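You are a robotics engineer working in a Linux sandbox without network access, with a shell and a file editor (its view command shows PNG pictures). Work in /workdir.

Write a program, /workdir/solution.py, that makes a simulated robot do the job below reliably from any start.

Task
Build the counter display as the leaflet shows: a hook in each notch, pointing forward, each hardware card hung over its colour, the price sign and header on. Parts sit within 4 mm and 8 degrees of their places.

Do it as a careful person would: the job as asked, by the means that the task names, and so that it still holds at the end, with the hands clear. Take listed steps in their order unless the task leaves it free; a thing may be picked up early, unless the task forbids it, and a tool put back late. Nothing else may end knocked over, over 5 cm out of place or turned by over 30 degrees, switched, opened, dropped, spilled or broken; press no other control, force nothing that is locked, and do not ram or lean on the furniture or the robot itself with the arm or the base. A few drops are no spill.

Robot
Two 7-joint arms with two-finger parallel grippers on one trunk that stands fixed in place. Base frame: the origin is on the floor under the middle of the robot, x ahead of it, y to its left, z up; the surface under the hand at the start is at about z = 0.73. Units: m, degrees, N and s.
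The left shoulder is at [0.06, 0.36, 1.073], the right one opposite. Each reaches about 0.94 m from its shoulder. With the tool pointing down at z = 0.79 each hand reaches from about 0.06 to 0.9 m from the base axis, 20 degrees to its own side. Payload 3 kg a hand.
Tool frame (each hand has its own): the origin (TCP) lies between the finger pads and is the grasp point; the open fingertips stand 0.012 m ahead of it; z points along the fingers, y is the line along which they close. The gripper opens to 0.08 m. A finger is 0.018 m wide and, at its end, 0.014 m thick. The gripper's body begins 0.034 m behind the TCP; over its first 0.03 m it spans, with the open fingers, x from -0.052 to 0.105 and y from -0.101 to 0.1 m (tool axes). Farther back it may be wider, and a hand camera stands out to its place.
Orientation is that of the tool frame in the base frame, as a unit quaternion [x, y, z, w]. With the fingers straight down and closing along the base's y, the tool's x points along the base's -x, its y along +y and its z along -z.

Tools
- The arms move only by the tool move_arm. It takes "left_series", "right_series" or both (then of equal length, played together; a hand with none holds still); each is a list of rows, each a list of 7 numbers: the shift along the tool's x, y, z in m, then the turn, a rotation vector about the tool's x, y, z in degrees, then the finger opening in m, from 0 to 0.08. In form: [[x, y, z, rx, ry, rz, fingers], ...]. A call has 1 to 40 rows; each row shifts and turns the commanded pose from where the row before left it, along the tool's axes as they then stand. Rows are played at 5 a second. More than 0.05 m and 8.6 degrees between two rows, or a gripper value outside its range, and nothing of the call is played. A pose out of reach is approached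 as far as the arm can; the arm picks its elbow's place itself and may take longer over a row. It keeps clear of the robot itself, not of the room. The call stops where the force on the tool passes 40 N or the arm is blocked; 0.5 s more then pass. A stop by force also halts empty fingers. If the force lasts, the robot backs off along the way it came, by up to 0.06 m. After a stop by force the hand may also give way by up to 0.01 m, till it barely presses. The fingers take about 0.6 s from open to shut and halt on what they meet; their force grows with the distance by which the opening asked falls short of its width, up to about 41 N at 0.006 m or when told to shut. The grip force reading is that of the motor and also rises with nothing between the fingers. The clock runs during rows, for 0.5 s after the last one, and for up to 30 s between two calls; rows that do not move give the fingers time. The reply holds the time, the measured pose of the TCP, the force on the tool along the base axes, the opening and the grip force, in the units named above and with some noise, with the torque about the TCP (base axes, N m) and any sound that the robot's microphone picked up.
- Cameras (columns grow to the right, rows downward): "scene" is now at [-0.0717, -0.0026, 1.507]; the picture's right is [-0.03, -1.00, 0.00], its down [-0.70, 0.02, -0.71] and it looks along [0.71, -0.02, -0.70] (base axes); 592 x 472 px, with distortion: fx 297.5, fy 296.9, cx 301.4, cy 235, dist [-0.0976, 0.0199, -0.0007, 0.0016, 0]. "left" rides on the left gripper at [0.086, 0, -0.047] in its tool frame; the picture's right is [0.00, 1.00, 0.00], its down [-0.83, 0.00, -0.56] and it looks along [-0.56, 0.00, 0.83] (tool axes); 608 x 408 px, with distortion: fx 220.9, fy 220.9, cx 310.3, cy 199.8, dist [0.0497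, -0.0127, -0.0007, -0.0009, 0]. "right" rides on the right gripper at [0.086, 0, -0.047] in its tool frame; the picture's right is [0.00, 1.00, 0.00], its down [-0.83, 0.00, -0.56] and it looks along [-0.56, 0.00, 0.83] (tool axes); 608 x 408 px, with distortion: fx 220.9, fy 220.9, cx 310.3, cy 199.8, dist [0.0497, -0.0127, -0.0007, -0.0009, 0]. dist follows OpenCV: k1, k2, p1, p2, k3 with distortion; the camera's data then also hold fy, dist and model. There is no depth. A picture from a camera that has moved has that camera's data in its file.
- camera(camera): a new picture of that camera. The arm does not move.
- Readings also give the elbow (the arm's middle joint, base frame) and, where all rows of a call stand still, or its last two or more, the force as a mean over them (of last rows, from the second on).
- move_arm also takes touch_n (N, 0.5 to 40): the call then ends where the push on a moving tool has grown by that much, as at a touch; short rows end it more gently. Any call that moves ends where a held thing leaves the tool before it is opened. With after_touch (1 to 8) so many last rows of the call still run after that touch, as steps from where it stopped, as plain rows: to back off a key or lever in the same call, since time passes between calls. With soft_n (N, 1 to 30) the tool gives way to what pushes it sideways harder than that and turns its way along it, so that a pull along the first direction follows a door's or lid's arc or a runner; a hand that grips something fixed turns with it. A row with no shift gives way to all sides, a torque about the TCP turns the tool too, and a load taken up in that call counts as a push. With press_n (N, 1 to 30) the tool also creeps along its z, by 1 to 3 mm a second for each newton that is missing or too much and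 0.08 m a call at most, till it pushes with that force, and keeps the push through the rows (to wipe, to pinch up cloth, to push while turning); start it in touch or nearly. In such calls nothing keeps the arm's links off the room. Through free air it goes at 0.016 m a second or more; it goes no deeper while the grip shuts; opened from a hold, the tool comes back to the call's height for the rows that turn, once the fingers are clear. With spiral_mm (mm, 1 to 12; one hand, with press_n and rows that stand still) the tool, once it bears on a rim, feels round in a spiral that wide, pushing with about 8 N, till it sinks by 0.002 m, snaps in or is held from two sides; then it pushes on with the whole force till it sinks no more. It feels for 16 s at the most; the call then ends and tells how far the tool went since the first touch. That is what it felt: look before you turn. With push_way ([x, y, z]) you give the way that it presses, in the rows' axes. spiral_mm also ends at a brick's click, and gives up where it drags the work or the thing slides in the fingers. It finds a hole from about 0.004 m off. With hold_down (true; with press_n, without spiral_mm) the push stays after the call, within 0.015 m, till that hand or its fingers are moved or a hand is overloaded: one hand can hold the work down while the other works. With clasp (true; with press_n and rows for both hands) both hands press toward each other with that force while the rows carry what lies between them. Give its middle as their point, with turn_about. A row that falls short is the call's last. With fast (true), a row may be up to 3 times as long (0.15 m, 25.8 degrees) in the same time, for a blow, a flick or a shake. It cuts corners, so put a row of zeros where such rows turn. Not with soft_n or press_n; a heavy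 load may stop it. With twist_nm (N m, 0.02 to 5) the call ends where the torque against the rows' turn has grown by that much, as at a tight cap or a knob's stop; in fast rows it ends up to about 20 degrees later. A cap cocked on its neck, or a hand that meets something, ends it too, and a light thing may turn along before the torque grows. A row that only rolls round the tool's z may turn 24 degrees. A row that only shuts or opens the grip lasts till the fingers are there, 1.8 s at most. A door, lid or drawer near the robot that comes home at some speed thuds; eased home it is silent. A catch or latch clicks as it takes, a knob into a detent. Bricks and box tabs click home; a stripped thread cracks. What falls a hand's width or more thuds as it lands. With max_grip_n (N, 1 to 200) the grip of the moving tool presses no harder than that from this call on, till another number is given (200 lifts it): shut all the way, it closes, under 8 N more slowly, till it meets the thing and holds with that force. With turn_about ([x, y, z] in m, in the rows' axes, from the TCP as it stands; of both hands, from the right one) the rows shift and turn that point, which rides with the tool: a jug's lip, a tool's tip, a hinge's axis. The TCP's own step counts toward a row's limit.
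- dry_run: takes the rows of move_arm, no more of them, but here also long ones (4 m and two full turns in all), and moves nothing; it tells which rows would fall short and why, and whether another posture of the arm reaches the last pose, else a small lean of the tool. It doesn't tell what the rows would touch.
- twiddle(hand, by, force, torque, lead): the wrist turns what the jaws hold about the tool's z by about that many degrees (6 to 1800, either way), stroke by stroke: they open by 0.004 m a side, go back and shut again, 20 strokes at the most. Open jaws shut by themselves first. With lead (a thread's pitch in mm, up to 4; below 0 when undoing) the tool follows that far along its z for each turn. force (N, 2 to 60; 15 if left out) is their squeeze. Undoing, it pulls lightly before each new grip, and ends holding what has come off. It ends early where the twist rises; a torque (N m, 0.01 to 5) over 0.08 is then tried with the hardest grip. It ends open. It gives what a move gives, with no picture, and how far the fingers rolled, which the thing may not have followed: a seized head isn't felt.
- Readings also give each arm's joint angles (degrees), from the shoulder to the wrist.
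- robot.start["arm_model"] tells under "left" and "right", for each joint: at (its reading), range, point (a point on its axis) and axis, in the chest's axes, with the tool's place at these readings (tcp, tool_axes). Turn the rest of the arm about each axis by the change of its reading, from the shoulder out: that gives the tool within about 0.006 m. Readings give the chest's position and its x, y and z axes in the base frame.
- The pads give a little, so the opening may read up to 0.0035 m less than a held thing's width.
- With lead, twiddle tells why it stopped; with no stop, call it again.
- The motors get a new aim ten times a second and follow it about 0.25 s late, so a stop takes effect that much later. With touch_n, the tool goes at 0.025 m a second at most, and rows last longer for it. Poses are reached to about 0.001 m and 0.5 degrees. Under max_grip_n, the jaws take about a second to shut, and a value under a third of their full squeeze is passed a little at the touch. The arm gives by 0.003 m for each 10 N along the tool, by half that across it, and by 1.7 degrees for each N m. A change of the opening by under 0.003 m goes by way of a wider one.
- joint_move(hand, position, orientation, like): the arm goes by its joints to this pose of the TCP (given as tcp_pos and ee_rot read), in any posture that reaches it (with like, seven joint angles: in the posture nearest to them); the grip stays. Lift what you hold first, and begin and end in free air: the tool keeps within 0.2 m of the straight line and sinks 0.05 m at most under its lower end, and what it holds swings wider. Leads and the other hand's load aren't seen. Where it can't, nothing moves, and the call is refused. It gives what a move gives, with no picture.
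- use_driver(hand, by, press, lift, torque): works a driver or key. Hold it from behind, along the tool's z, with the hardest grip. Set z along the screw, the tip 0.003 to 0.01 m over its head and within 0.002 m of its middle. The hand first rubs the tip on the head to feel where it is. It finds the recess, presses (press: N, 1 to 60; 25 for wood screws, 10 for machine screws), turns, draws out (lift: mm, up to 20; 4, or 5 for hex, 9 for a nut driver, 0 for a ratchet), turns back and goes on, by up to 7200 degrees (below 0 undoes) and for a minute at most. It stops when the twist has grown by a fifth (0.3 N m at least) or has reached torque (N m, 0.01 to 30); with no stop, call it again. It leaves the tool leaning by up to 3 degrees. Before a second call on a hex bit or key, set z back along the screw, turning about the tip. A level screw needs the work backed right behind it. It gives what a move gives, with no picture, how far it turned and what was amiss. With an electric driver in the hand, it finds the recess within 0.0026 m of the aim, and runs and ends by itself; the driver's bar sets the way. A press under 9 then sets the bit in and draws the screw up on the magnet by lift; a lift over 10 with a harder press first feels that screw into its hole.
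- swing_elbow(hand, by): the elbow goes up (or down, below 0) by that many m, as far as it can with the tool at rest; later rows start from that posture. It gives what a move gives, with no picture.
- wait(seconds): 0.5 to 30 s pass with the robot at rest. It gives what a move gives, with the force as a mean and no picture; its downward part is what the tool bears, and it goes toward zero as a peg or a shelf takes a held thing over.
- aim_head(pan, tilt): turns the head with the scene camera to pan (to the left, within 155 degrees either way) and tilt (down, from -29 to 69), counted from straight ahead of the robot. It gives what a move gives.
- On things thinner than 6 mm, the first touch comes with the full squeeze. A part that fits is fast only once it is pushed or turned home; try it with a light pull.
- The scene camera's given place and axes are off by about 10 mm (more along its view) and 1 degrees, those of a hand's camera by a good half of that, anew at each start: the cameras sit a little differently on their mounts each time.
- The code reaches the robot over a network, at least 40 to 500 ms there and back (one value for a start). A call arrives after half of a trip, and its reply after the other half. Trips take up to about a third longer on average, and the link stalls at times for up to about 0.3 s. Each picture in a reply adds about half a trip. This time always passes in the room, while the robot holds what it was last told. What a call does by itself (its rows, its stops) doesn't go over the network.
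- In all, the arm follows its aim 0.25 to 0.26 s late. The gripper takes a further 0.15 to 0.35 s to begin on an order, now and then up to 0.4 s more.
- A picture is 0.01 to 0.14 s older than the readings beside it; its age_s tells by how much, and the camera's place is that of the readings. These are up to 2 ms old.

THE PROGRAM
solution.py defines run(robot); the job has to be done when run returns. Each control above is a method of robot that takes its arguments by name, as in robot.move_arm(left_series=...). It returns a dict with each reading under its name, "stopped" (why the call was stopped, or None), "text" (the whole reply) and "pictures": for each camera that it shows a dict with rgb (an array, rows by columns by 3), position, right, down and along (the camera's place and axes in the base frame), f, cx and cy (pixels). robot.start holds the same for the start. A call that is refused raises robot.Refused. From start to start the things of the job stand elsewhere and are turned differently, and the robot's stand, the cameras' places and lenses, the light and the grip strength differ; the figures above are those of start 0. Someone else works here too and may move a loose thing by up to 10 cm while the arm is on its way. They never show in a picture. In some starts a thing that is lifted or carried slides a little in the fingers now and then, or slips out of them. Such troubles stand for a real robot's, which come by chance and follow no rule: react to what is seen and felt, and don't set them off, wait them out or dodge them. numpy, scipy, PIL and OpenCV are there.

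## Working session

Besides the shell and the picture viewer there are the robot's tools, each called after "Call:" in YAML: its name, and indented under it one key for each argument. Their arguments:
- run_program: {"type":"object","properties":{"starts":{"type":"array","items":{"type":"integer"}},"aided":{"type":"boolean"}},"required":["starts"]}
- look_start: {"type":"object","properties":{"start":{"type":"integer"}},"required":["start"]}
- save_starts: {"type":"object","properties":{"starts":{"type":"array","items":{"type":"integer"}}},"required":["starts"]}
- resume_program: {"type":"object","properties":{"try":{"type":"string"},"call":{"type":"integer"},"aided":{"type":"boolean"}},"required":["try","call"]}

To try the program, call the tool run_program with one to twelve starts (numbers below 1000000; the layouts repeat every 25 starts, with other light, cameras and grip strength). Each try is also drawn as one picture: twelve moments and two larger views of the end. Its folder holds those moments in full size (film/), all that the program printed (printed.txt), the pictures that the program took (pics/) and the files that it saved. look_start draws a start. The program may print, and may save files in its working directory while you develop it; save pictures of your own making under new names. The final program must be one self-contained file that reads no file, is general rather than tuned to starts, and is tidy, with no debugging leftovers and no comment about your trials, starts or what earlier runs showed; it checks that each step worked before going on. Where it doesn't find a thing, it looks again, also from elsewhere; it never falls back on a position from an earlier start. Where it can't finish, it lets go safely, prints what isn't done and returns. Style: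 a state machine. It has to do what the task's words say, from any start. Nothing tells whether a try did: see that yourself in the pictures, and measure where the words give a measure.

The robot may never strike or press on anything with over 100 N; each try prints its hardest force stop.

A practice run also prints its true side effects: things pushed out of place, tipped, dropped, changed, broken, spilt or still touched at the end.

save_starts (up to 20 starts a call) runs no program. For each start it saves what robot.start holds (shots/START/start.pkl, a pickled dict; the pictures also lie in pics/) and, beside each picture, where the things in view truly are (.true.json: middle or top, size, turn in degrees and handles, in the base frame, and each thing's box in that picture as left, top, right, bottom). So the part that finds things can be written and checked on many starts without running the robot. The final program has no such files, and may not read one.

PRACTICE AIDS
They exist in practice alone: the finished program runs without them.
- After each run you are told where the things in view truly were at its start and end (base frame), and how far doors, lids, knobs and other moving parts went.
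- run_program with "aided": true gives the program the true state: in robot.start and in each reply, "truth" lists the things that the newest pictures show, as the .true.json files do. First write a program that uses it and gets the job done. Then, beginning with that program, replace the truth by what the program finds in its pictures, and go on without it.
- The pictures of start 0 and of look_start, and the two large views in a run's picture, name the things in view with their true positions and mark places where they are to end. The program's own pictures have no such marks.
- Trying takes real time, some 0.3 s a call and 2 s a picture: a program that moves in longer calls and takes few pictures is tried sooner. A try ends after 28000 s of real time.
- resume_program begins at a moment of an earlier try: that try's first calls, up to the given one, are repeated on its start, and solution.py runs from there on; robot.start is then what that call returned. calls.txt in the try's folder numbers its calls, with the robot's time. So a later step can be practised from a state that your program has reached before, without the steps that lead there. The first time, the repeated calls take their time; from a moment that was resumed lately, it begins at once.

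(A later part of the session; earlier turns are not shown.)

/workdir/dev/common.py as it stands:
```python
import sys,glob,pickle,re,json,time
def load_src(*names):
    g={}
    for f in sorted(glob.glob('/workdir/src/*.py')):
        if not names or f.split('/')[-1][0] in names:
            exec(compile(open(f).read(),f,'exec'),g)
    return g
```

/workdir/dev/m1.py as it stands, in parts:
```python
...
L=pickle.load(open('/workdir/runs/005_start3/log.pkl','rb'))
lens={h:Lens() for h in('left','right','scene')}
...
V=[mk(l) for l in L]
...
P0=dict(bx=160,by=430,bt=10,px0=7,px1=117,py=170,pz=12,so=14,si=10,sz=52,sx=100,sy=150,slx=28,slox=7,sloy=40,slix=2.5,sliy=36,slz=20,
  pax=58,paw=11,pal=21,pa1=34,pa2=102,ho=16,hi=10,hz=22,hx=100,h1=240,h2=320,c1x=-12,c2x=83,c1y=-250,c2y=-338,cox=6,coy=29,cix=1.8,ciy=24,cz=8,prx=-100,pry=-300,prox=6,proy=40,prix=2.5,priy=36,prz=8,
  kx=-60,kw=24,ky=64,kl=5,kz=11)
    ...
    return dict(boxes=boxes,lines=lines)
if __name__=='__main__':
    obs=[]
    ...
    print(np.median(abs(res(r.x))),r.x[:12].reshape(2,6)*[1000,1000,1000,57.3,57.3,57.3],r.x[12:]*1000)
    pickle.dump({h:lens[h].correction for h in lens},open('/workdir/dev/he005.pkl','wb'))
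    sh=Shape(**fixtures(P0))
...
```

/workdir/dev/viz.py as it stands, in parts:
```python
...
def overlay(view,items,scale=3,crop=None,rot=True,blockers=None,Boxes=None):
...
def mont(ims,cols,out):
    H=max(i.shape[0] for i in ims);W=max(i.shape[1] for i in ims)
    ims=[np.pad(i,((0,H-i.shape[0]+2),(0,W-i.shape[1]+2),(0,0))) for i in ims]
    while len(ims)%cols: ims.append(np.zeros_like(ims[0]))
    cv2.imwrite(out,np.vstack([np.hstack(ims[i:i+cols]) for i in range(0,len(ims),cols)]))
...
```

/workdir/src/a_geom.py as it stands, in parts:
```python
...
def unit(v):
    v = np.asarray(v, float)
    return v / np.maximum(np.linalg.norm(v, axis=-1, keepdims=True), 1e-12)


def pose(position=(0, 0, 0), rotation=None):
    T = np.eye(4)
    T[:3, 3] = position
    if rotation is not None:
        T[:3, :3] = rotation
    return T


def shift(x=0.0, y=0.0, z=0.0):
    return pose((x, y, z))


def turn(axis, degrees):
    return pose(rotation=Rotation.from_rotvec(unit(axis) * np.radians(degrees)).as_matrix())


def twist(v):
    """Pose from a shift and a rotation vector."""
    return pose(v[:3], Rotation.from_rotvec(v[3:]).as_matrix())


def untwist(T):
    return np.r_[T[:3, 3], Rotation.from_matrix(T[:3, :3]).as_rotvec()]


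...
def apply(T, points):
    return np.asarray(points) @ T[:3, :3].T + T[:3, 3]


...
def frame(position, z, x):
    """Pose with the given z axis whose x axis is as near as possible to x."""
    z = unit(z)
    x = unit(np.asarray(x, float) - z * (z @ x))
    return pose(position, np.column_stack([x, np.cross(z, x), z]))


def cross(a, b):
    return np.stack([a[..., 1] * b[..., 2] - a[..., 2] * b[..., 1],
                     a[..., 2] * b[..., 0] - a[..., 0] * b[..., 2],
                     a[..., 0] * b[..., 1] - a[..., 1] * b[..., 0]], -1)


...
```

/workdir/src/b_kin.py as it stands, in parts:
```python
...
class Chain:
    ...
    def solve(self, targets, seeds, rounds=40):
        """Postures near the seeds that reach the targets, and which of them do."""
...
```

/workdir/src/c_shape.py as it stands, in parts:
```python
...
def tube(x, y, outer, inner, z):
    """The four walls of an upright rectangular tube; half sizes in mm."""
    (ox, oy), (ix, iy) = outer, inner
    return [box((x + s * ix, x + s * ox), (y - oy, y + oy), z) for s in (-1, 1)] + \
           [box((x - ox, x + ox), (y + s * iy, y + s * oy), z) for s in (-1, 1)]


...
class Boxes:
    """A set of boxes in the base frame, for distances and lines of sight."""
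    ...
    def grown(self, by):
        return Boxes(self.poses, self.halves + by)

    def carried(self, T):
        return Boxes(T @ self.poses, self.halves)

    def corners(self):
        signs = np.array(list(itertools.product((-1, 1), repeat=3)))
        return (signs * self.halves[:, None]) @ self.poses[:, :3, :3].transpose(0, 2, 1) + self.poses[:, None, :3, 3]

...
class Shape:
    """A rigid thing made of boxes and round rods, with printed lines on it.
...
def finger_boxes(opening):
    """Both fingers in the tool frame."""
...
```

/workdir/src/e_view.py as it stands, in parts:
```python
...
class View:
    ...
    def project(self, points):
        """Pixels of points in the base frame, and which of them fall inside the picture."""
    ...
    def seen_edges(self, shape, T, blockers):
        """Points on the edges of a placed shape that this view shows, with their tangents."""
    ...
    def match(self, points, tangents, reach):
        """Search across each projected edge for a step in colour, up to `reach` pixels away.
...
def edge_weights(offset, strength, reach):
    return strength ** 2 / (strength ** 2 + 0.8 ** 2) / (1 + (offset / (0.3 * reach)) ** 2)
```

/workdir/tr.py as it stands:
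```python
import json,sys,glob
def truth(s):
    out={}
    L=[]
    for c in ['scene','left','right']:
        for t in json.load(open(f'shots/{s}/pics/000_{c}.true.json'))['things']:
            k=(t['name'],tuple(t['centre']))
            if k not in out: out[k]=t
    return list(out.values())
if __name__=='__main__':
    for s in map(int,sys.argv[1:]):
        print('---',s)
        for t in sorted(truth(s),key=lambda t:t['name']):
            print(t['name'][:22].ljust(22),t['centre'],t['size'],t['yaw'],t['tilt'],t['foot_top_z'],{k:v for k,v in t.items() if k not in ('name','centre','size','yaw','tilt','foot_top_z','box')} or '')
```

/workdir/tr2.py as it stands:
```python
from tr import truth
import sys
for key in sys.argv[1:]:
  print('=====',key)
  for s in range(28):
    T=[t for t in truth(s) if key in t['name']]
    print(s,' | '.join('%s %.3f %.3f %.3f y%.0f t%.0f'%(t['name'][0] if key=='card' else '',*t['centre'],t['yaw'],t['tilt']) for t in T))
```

View /workdir/v/a.png

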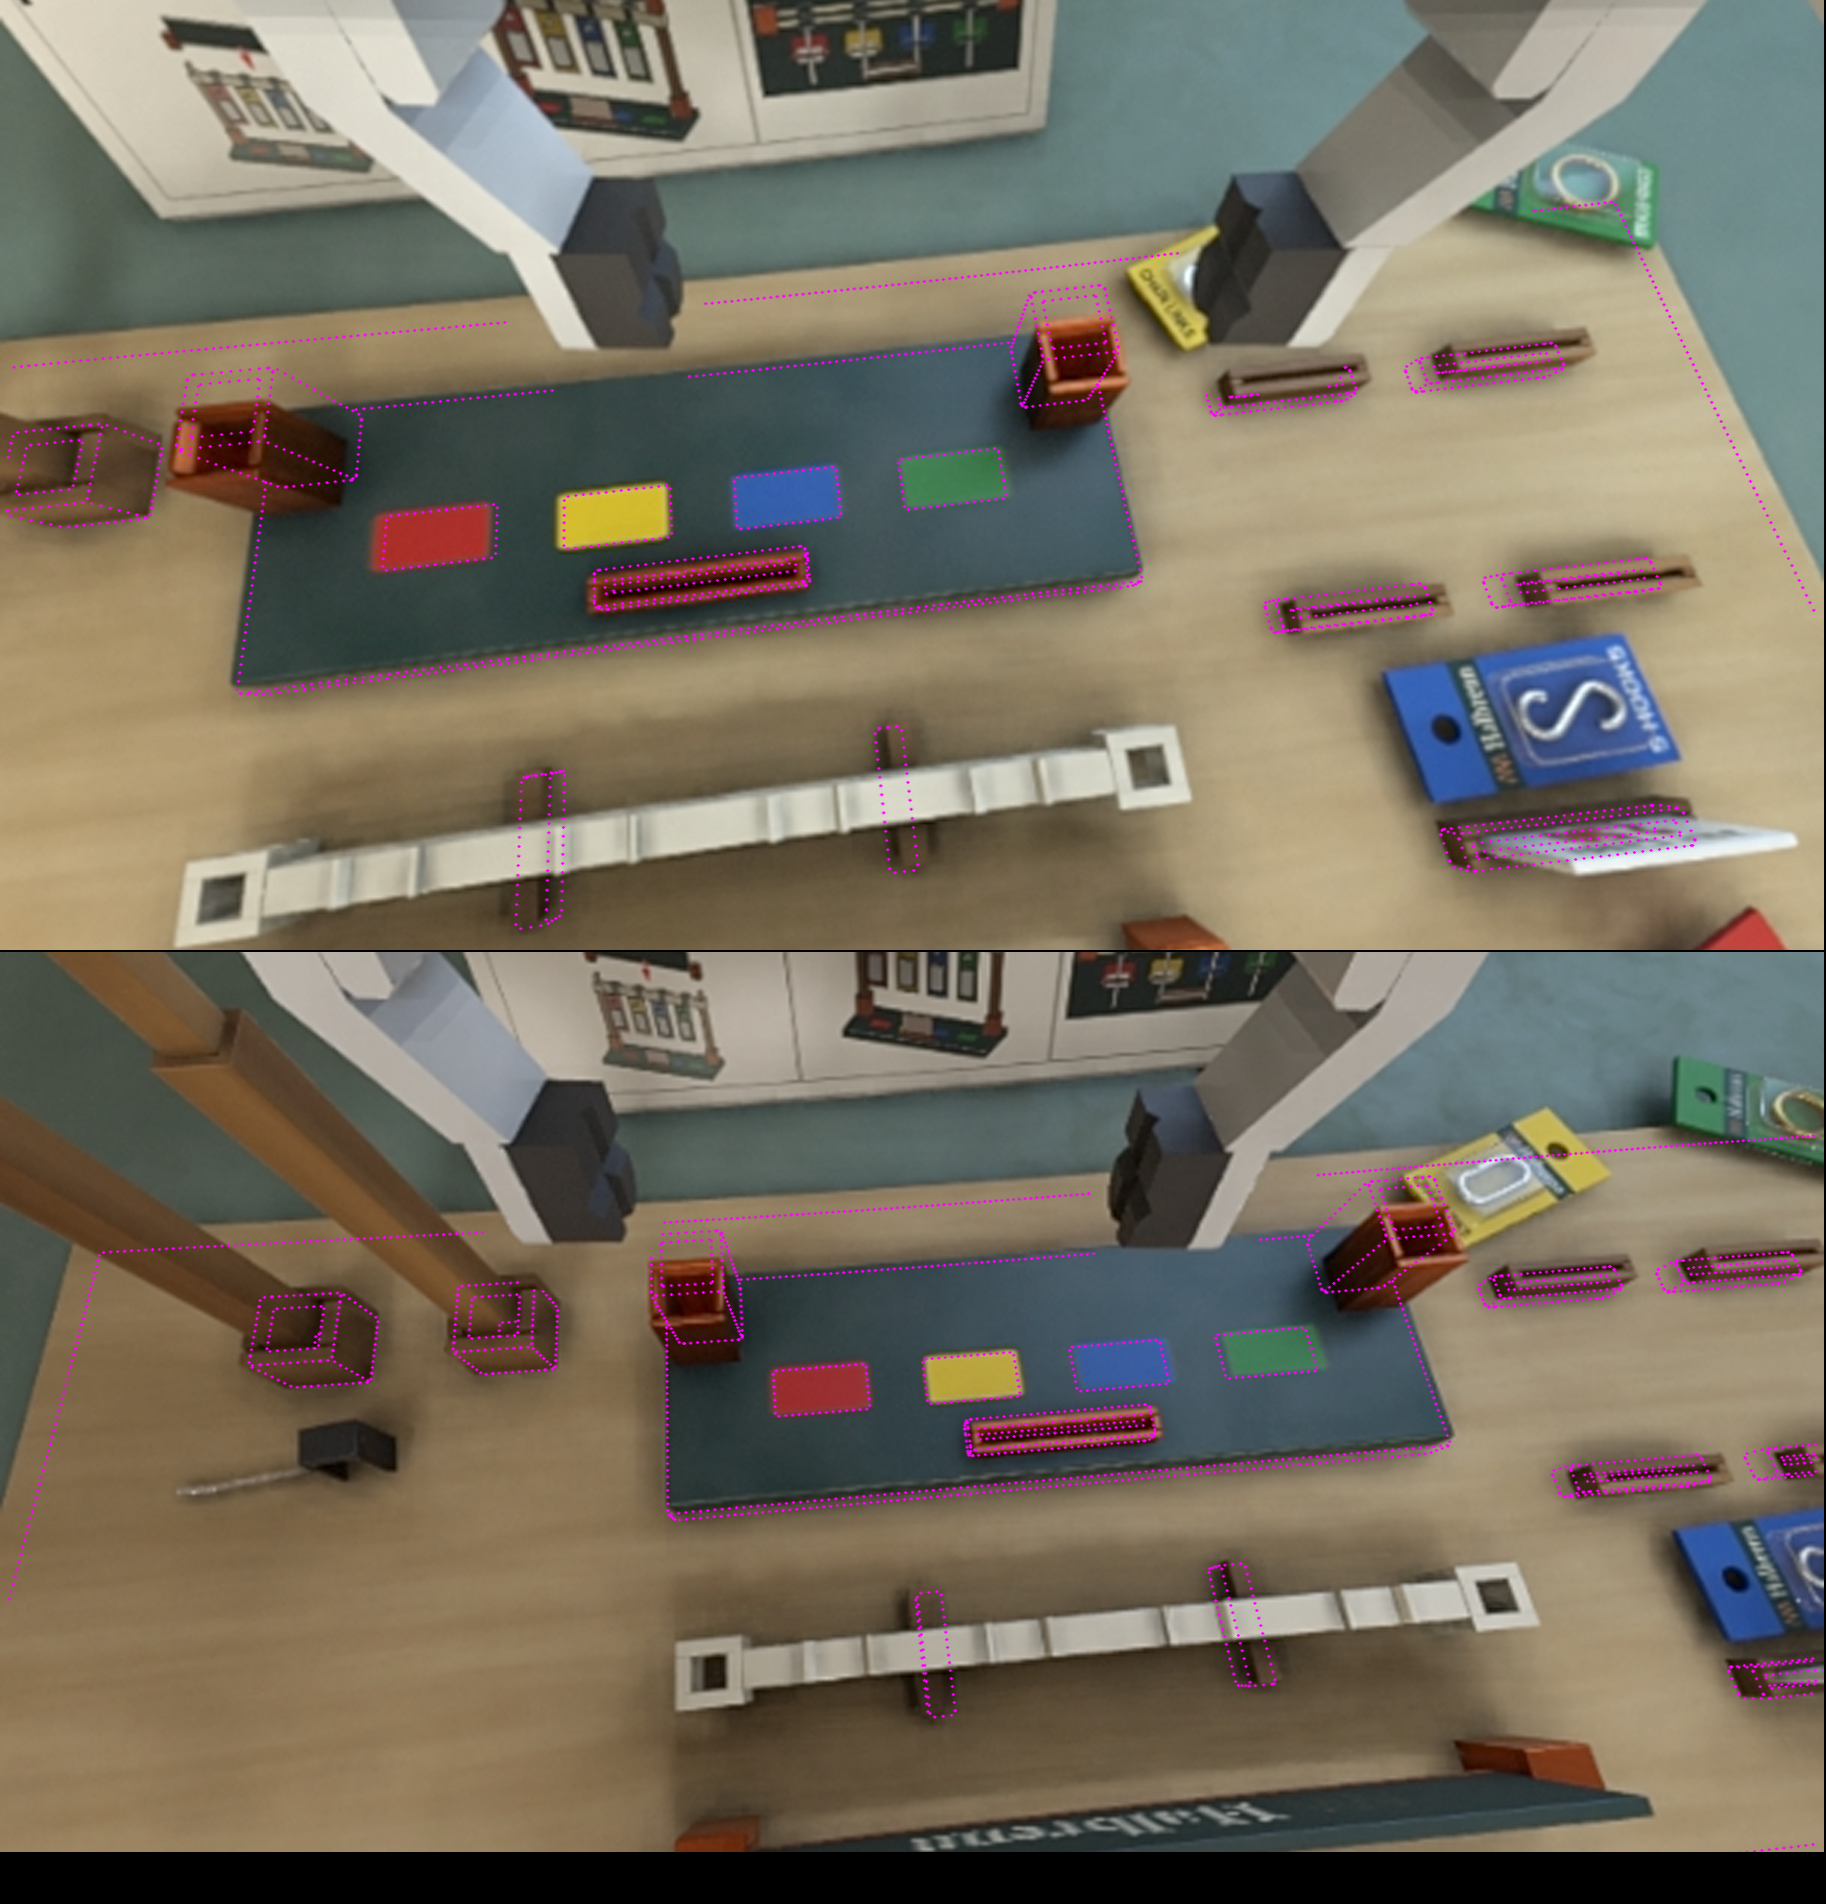

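```bash
cd /workdir; cat > dev/m2.py <<'E'
from m1 import *
import os
for h,c in pickle.load(open('/workdir/dev/he005.pkl','rb')).items(): lens[h].correction=c
def G(p): return type('P',(),p)
def bar(p):
    g=G(p); b=[box(g.w,g.sy-g.so,(g.z0,g.z1))]
    for s in(-1,1):
        b+=tube(0,s*g.sy,(g.so,g.so),(g.si,g.si),(0,g.sz))
        for n in(g.n1,g.n2):
            for t in(-1,1): b.append(box(g.rw,(s*n+t*g.r0,s*n+t*g.r1),(g.z1,g.rz)))
    return dict(boxes=b)
def header(p):
    g=G(p); b=[box(g.w,g.l,(g.z0,g.z1))]+[box(g.so,(s*g.sy-g.so,s*g.sy+g.so),(0,g.sz)) for s in(-1,1)]
    return dict(boxes=b,lines=[(np.array([s*(g.w+.1),-g.l,g.zs])/1000,np.array([s*(g.w+.1),g.l,g.zs])/1000) for s in(-1,1)])
def post(p):
    g=G(p); return dict(boxes=[box(g.w,g.w,(0,g.z1)),box(g.t,g.t,(g.z1,g.z2)),box(g.t2,g.t2,(g.z2,g.z3))])
def hook(p):
    g=G(p); return dict(boxes=[box(g.o,g.w,(g.z1,g.z2)),box((g.i,g.o),g.w,(g.zb,g.z1)),box((-g.i,-g.o),g.w,(0,g.z1))],rods=[((-g.o,0,g.rz),(-g.x1,0,g.rz1),g.r),((-g.x1,0,g.rz1),(-g.x2,0,g.rz2),g.r)])
def card(p):
    g=G(p); a=np.linspace(0,2*np.pi,13); lines=[]
    for s in(-1,1):
        c=np.c_[np.full(13,s*(g.t+.11)),g.r*np.cos(a),g.hz+g.r*np.sin(a)]/1000
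        lines+=list(zip(c[:-1],c[1:]))+[(np.array([s*(g.t+.11),-g.w,z])/1000,np.array([s*(g.t+.11),g.w,z])/1000) for z in(g.b0,g.b1)]
    return dict(boxes=[box(g.t,g.w,g.l)],lines=lines)
def price(p):
    g=G(p); return dict(boxes=[box(g.t,g.w,(0,g.h))])
P0.update(bx=170,by=440,pz=16,sx=92,sy=152,so=14.5,slx=27,slz=24,pax=57,c1y=-255,c2y=-345,c1x=-10,c2x=87,cz=10,prz=10,ky=67,kz=12)
M={'fix':(fixtures,P0),'bar':(bar,dict(w=7.5,sy=150,so=12,si=6.5,z0=4,z1=20,sz=20,n1=34,n2=102,rw=7.5,r0=10,r1=12.5,rz=24)),
'header':(header,dict(w=3,l=138,z0=18,z1=66,so=12,sy=150,sz=28,zs=22)),'post':(post,dict(w=9,z1=146,t=6,z2=187,t2=4.5,z3=191)),
'hook':(hook,dict(o=10.5,i=8,w=8,z1=21,z2=24,zb=0,rz=3,rz1=3,rz2=7,x1=57,x2=68,r=2)),'card':(card,dict(t=1,w=23,l=46,r=4.5,hz=33,b0=12,b1=22)),'price':(price,dict(t=2,w=35,h=42))}
def hp(c,yaw): return pose(c)@turn(Z,yaw+90)@shift(0.0295,0,-0.012)
def cp(c,yaw): return pose(c)@turn(Z,yaw+90)@turn(Y,-90)
O=[['fix',B,range(30)],['bar',shift(0.665,-0.03,0.748),range(26)],['header',shift(0.6,-0.03,0.74),range(26)],['post',shift(0.825,0.21,0.74),range(30)],['post',shift(0.825,0.29,0.74),range(30)],
['price',shift(0.625,-0.33,0.74),range(17)],['hook',hp((0.665,0.479,0.742),-83),range(22,26)],['hook',hp((0.766,0.297,0.752),-172),range(17,30)],
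['card',pose((0.665,-0.33,0.747))@turn(Z,-177+90)@turn(Y,-90),range(17)]]
def segs(d):
    S=[]
    for m,h in d['boxes']:
        for k in range(3):
            t,u,v=np.roll(np.eye(3),-k,0)
            for su,sv in itertools.product((-1,1),repeat=2):
                c=m+h*(su*u+sv*v); S.append((c-h*t,c+h*t))
    S+=list(d.get('lines',[]))
    r=[0]*len(S)
    for a,b,rr in d.get('rods',[]): S.append((np.array(a)/1000,np.array(b)/1000)); r.append(rr/1000)
    return np.array(S),np.array(r)
def fit(reach,fixlens=False,only=None,fixed=()):
    shapes={k:Shape(**f(p),spacing=0.002 if k!='fix' else 0.004) for k,(f,p) in M.items()}
    idx={};n=12
    for k,(f,p) in M.items():
        for a in p: idx[k,a]=n;n+=1
    o0=n;n+=6*len(O)
    H=np.zeros((n,n));g=np.zeros(n);stat={}
    for oi,(k,T,views) in enumerate(O):
        if only and k not in only: continue
        f,p=M[k]; S,R=segs(f(p)); dS=[];dR=[]
        for a in p:
            s2,r2=segs(f({**p,a:p[a]+1})); dS.append((s2-S)*1000); dR.append((r2-R)*1000)
        dS=np.array(dS);dR=np.array(dR)
        for vi in views:
            v=V[vi]; others=Boxes()
            for oj,(k2,T2,vs) in enumerate(O):
                if oj!=oi: others+=shapes[k2].opaque.carried(T2).grown(-0.0006)
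            pts,tan=v.seen_edges(shapes[k],T,others)
            d=np.linalg.norm(pts-v.eye,axis=1); keep=d<(0.45 if k in('fix','post','header') else 0.3); pts,tan=pts[keep],tan[keep]
            if len(pts)<5: continue
            off,st,J=v.match(pts,tan,reach); w=edge_weights(off,st,reach)
            loc=apply(inv(T),pts); e=S[:,1]-S[:,0]
            fr=np.clip(np.einsum('nsi,si->ns',loc[:,None]-S[:,0],e)/(e**2).sum(1),0,1)
            rel=loc[:,None]-(S[:,0]+fr[...,None]*e); dist=abs(np.linalg.norm(rel,axis=2)-R)+0.01*(1-abs((tan@T[:3,:3])@unit(e).T))
            si=dist.argmin(1); ar=np.arange(len(si)); fr=fr[ar,si][:,None]
            A=np.zeros((len(pts),n)); Jl=J@T[:3,:3]
            dP=dS[:,si,0]*(1-fr)+dS[:,si,1]*fr+dR[:,si][...,None]*unit(rel[ar,si])
            A[:,[idx[k,a] for a in p]]=np.einsum('pni,ni->np',dP,Jl)
            if k!='fix': A[:,o0+6*oi:o0+6*oi+6]=np.c_[Jl,np.cross(loc,Jl)]
            C=v.camera; Jc=J@C[:3,:3]; pc=apply(inv(C),pts); j=0 if L[vi]['hand']=='left' else 6
            if not fixlens: A[:,j:j+6]=-np.c_[Jc,np.cross(pc,Jc)]
            H+=A.T@(A*w[:,None]);g+=A.T@(w*off)
            stat.setdefault(k,[]).append(off[st>1])
    pr=np.full(n,1/0.001**2); 
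    for a in fixed: pr[idx[a]]=1e14
    for oi,(k,T,_) in enumerate(O):
        s=slice(o0+6*oi,o0+6*oi+6); pr[s]=[1e6,1e6,1e6,1e3,1e3,1e3]
        if k in('bar','header','post','price','hook'): pr[o0+6*oi+2]=1e14
        if k in('bar','header','post','hook'): pr[o0+6*oi+3:o0+6*oi+5]=1e12
    pr[3:6]=pr[9:12]=1e3
    x=np.linalg.solve(H+np.diag(pr*0.3),g)
    lens['left'].correction=lens['left'].correction@twist(x[:6]);lens['right'].correction=lens['right'].correction@twist(x[6:12])
    for (k,a),i in idx.items(): M[k][1][a]+=x[i]*1000
    for oi,o in enumerate(O): o[1]=o[1]@twist(x[o0+6*oi:o0+6*oi+6])
    return {k:round(float(np.median(abs(np.concatenate(s)))),3) for k,s in stat.items()}
def show(items,out,cols=3,scale=4,size=(600,450)):
    shapes={k:Shape(**f(p),spacing=0.0015 if k!='fix' else 0.003) for k,(f,p) in M.items()}
    ims=[]
    for vi,c in items:
        bl=Boxes()
        for k,T,_ in O: bl+=shapes[k].opaque.carried(T).grown(-0.0006)
        ims.append(overlay(V[vi],[(shapes[k],T) for k,T,_ in O],scale,(c,*size),blockers=bl))
    mont(ims,cols,out)
def report():
    for k,(f,p) in M.items(): print(k,{a:round(float(b),1) for a,b in p.items()})
    for k,T,_ in O: print(k,untwist(T)*[1000,1000,1000,57.3,57.3,57.3])
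    for h in('left','right'): print(h,untwist(lens[h].correction)*[1000,1000,1000,57.3,57.3,57.3])
def save(): pickle.dump(({k:p for k,(f,p) in M.items()},[o[1] for o in O],{h:l.correction for h,l in lens.items()}),open('/workdir/dev/m2.pkl','wb'))
def load():
    a,b,c=pickle.load(open('/workdir/dev/m2.pkl','rb'))
    for k in a: M[k][1].update(a[k])
    for o,T in zip(O,b): o[1]=T
    for h in c: lens[h].correction=c[h]
if __name__=='__main__':
    for r in(4,4,3,3,2,2): print(r,fit(r,True))
    for r in(2,1.5,1.5,1.2,1.2): print(r,fit(r))
    report();save()
    show([(6,(0.817,-0.18,0.78)),(7,(0.817,-0.18,0.78)),(8,(0.755,-0.03,0.76)),(9,(0.665,-0.15,0.76)),(11,(0.665,-0.15,0.76)),(12,(0.6,-0.17,0.77)),(13,(0.6,-0.17,0.77)),(14,(0.64,-0.33,0.75)),(15,(0.665,-0.33,0.75)),(23,(0.665,0.479,0.742)),(24,(0.665,0.479,0.742)),(28,(0.825,0.25,0.9))],'/workdir/v/a.png')
E
cd dev; time python3 m2.py
```

```text
4 {'fix': 1.149, 'bar': 1.308, 'header': 1.652, 'post': 0.676, 'price': 1.818, 'hook': 1.193, 'card': 1.759}
4 {'fix': 1.006, 'bar': 0.74, 'header': 1.104, 'post': 0.514, 'price': 1.122, 'hook': 0.693, 'card': 0.938}
3 {'fix': 0.811, 'bar': 0.49, 'header': 0.561, 'post': 0.452, 'price': 0.852, 'hook': 0.603, 'card': 0.558}
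3 {'fix': 0.73, 'bar': 0.442, 'header': 0.46, 'post': 0.46, 'price': 0.754, 'hook': 0.57, 'card': 0.493}
2 {'fix': 0.628, 'bar': 0.414, 'header': 0.426, 'post': 0.432, 'price': 0.713, 'hook': 0.566, 'card': 0.442}
2 {'fix': 0.598, 'bar': 0.408, 'header': 0.407, 'post': 0.426, 'price': 0.675, 'hook': 0.564, 'card': 0.411}
2 {'fix': 0.581, 'bar': 0.406, 'header': 0.402, 'post': 0.425, 'price': 0.618, 'hook': 0.562, 'card': 0.372}
1.5 {'fix': 0.474, 'bar': 0.291, 'header': 0.329, 'post': 0.325, 'price': 0.47, 'hook': 0.48}
1.5 {'fix': 0.43, 'bar': 0.273, 'header': 0.326, 'post': 0.286, 'price': 0.387, 'hook': 0.443}
1.2 {'fix': 0.402, 'bar': 0.264, 'header': 0.318, 'post': 0.241, 'price': 0.273, 'hook': 0.41}
1.2 {'fix': 0.388, 'bar': 0.264, 'header': 0.314, 'post': 0.231, 'price': 0.286, 'hook': 0.401}
fix {'bx': 169.5, 'by': 439.7, 'bt': 10.7, 'px0': 8.3, 'px1': 116.0, 'py': 169.1, 'pz': 16.0, 'so': 14.0, 'si': 11.4, 'sz': 52.1, 'sx': 85.9, 'sy': 150.5, 'slx': 25.0, 'slox': 5.5, 'sloy': 39.6, 'slix': 3.7, 'sliy': 37.7, 'slz': 23.7, 'pax': 55.9, 'paw': 11.4, 'pal': 21.4, 'pa1': 34.0, 'pa2': 102.1, 'ho': 17.7, 'hi': 11.8, 'hz': 22.4, 'hx': 100.6, 'h1': 239.7, 'h2': 319.8, 'c1x': -11.9, 'c2x': 83.6, 'c1y': -255.5, 'c2y': -344.4, 'cox': 4.2, 'coy': 28.7, 'cix': 0.0, 'ciy': 24.1, 'cz': 10.8, 'prx': -101.6, 'pry': -300.7, 'prox': 4.8, 'proy': 40.9, 'prix': 0.0, 'priy': 36.9, 'prz': 10.3, 'kx': -59.3, 'kw': 24.8, 'ky': 68.2, 'kl': 4.7, 'kz': 7.7}
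bar {'w': 7.1, 'sy': 150.1, 'so': 12.0, 'si': 6.4, 'z0': 1.3, 'z1': 20.3, 'sz': 20.6, 'n1': 34.0, 'n2': 101.5, 'rw': 7.4, 'r0': 11.6, 'r1': 12.0, 'rz': 23.2}
header {'w': 2.9, 'l': 137.4, 'z0': 17.0, 'z1': 66.2, 'so': 11.7, 'sy': 150.1, 'sz': 30.1, 'zs': 17.2}
post {'w': 8.9, 'z1': 144.8, 't': 5.9, 'z2': 187.7, 't2': 5.3, 'z3': 190.7}
hook {'o': 10.3, 'i': 9.8, 'w': 8.1, 'z1': 21.8, 'z2': 24.6, 'zb': 0.8, 'rz': 3.4, 'rz1': 3.2, 'rz2': 8.8, 'x1': 59.6, 'x2': 67.2, 'r': 0.5}
card {'t': -0.1, 'w': 23.2, 'l': 45.9, 'r': 5.3, 'hz': 32.1, 'b0': 14.0, 'b1': 23.0}
price {'t': 2.2, 'w': 35.2, 'h': 42.4}
fix [725. -30. 740.   0.   0.   0.]
bar [665.57 -30.24 748.    -0.    -0.     0.03]
header [600.86 -30.38 740.     0.    -0.     0.01]
post [825.3  209.6  740.    -0.    -0.     0.22]
post [825.22 289.3  740.     0.    -0.    -0.63]
price [ 625.76 -330.6   739.98    0.04   -0.14   -0.11]
hook [694.37 483.04 730.     0.    -0.     7.35]
hook [770.02 267.34 740.    -0.    -0.   -85.96]
card [ 666.24 -330.49  748.85  -67.35  -70.29  -67.06]
left [ -1.83  -2.6  -23.27   0.56  -0.55  -0.42]
right [ 7.24  7.45 -5.23  0.41  0.07  0.08]
real	0m30.826s
user	0m56.866s
sys	0m1.294s
```

View /workdir/v/a.png

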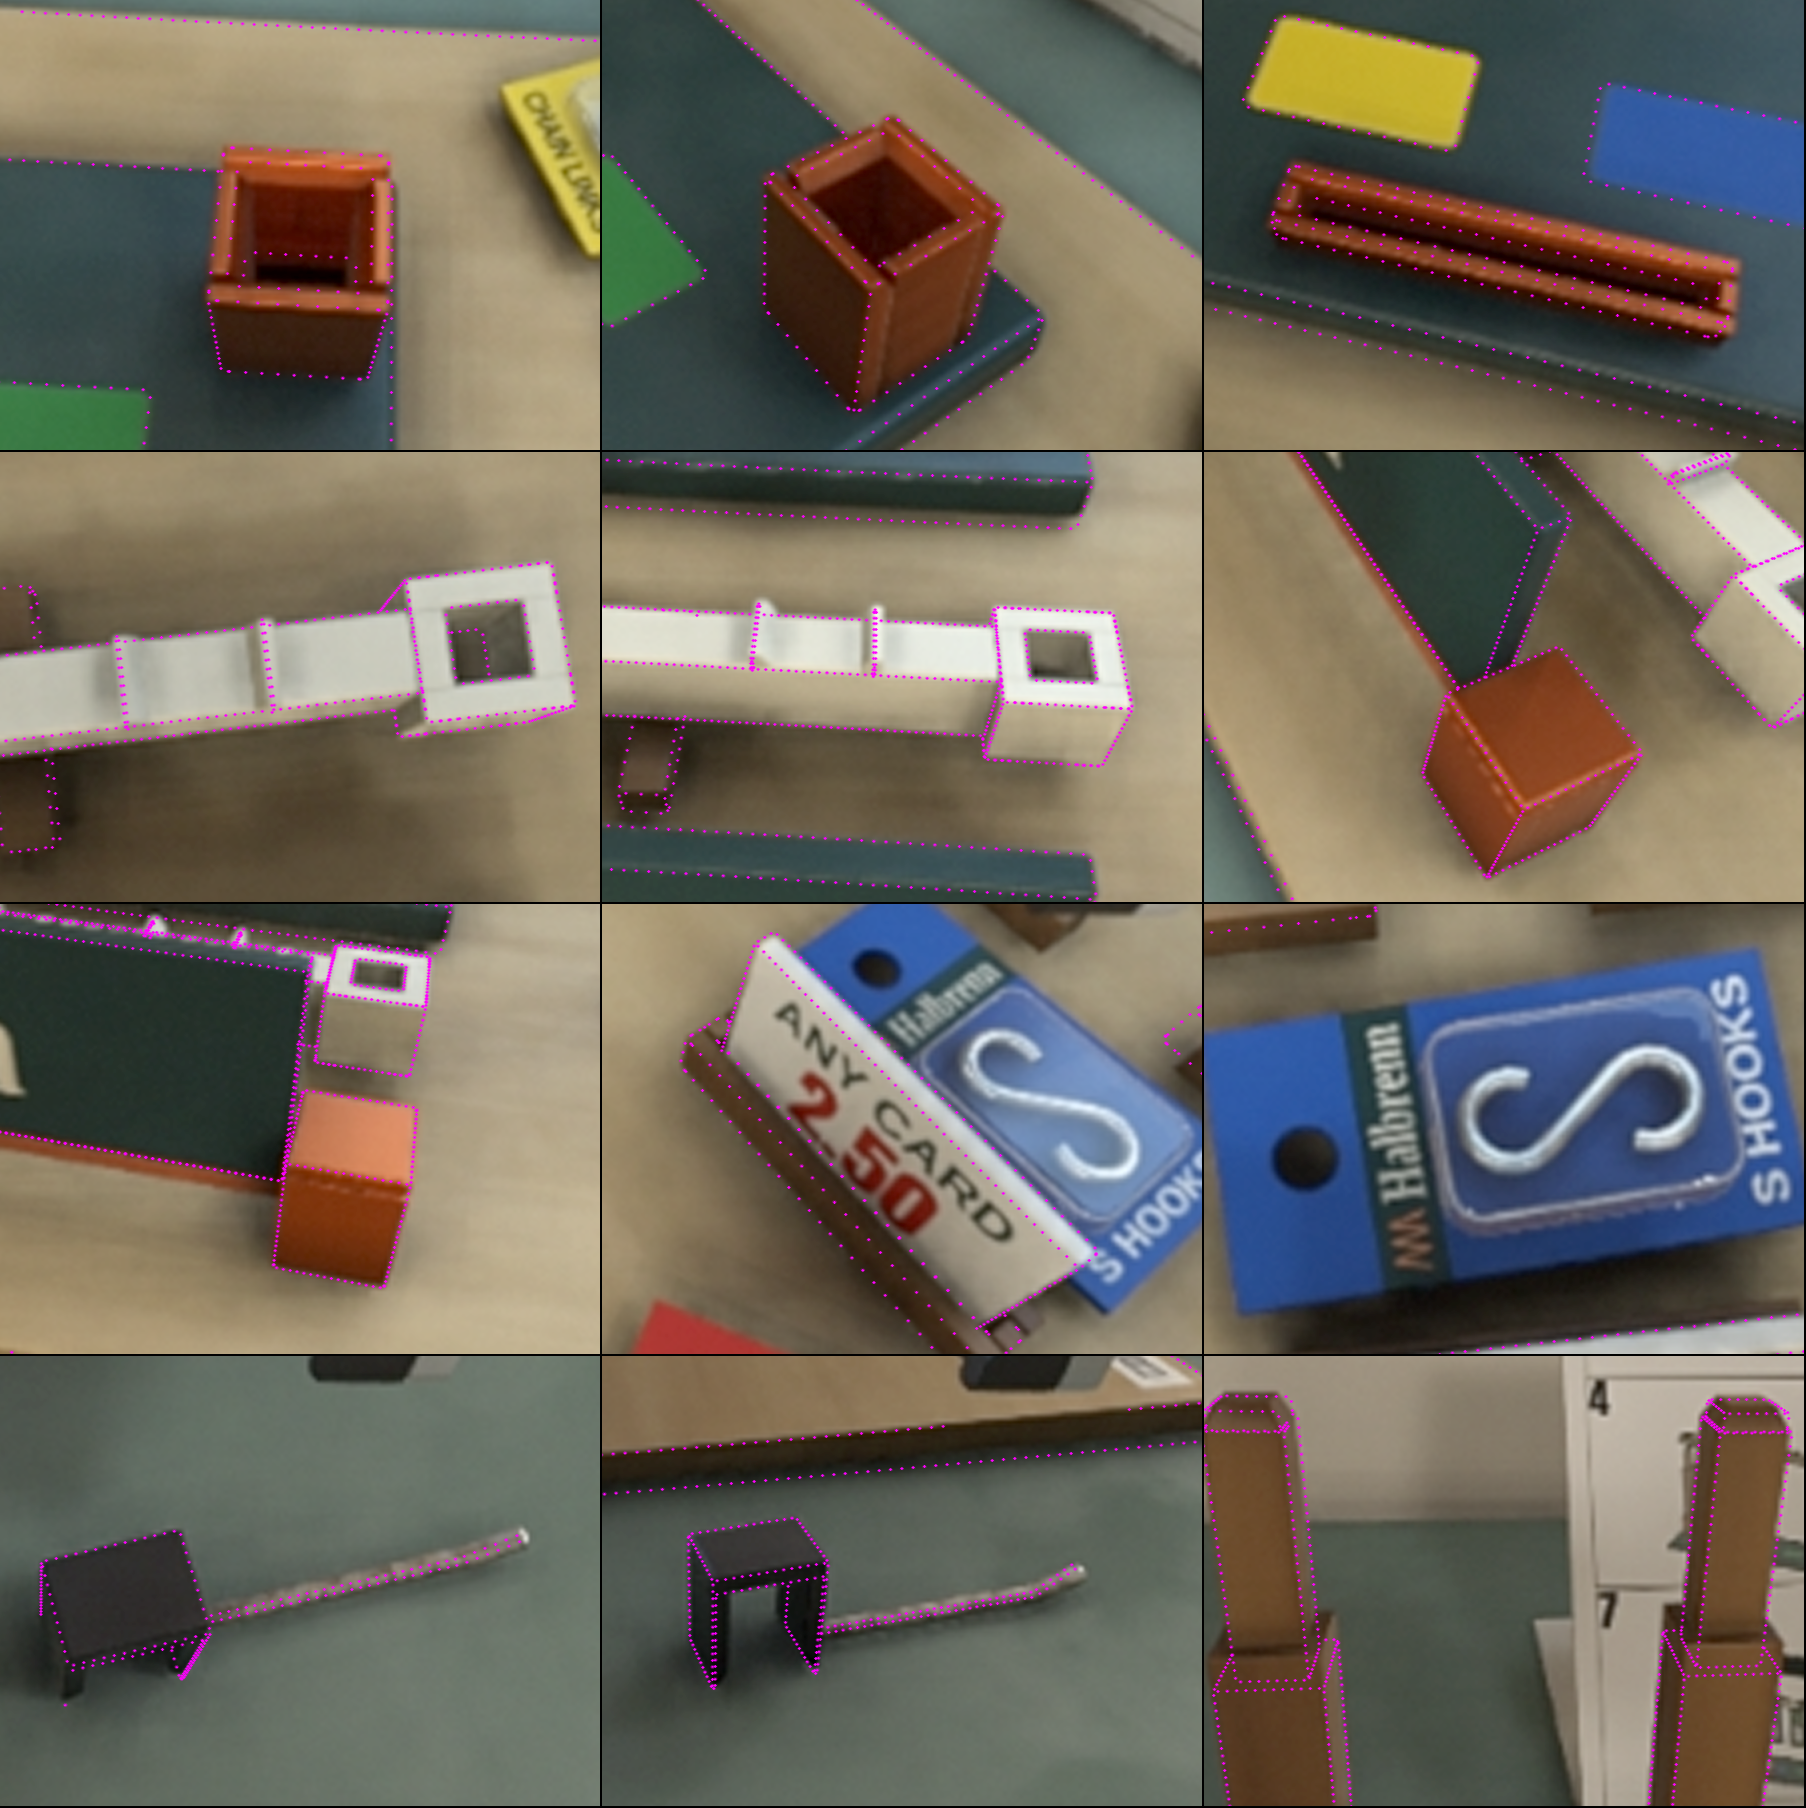

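```bash
cd /workdir
cat > dev/m3.py <<'E'
from m2 import *
load()
def tT(i,h): return pose(L[i]['r'][h+'_tcp_pos'],Rotation.from_quat(L[i]['r'][h+'_ee_rot']).as_matrix())
def wire(v,bx,im,s,col):
    for c in bx.corners():
        uv=(v.project(c)[0]+.5)*s
        for a in range(8):
            for b in range(a):
                if bin(a^b).count('1')==1: cv2.line(im,tuple(uv[a].astype(int)),tuple(uv[b].astype(int)),col,1,cv2.LINE_AA)
cam=Boxes([shift(0.095,0,-0.06)@turn(Y,-34),frame((0.055,0,-0.078),(0.08,0,0.035),Y)],[(0.014,0.016,0.014),(0.005,0.005,0.04)])
ims=[]
for i in (30,31,32):
    v=V[i]; s=4; im=cv2.resize(v.rgb[...,::-1],None,fx=s,fy=s,interpolation=cv2.INTER_CUBIC)
    wire(v,(PALM+PALM_EXTRAS+finger_boxes(0.08)+cam).carried(tT(i,'left')),im,s,(255,0,255))
    ims.append(im[440:1100,900:1600][::-1,::-1])
v=V[3]; s=3; im=cv2.resize(v.rgb[...,::-1],None,fx=s,fy=s,interpolation=cv2.INTER_CUBIC); wire(v,(PALM+finger_boxes(0.08)).carried(tT(3,'right')),im,s,(255,0,255))
ims.append(im[700:,200:900][::-1,::-1]);ims.append(im[700:,1000:1700][::-1,::-1])
v=V[19]; s=3; im=cv2.resize(v.rgb[...,::-1],None,fx=s,fy=s,interpolation=cv2.INTER_CUBIC); wire(v,(PALM+finger_boxes(0.08)).carried(tT(19,'left')),im,s,(255,0,255))
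ims.append(im[700:,200:900][::-1,::-1])
mont(ims,3,'/workdir/v/a.png')
E
cd dev; python3 m3.py; cd ..; python3 tr2.py leaflet | awk 'NF>1'; python3 -c "
from tr import truth
for s in range(28):
  for t in truth(s):
    if 'leaflet' in t['name']: print(t);break
" | head -2; python3 -c "
from tr import truth
print({t['name'] for s in range(28) for t in truth(s)})"
```

```text
===== leaflet
{'blue hardware card', 'header sign', 'red hardware card', 'yellow hardware card', 'display crossbar', 'display hook', 'price sign', 'counter display board', 'green hardware card', 'display post', 'display plinth'}
```

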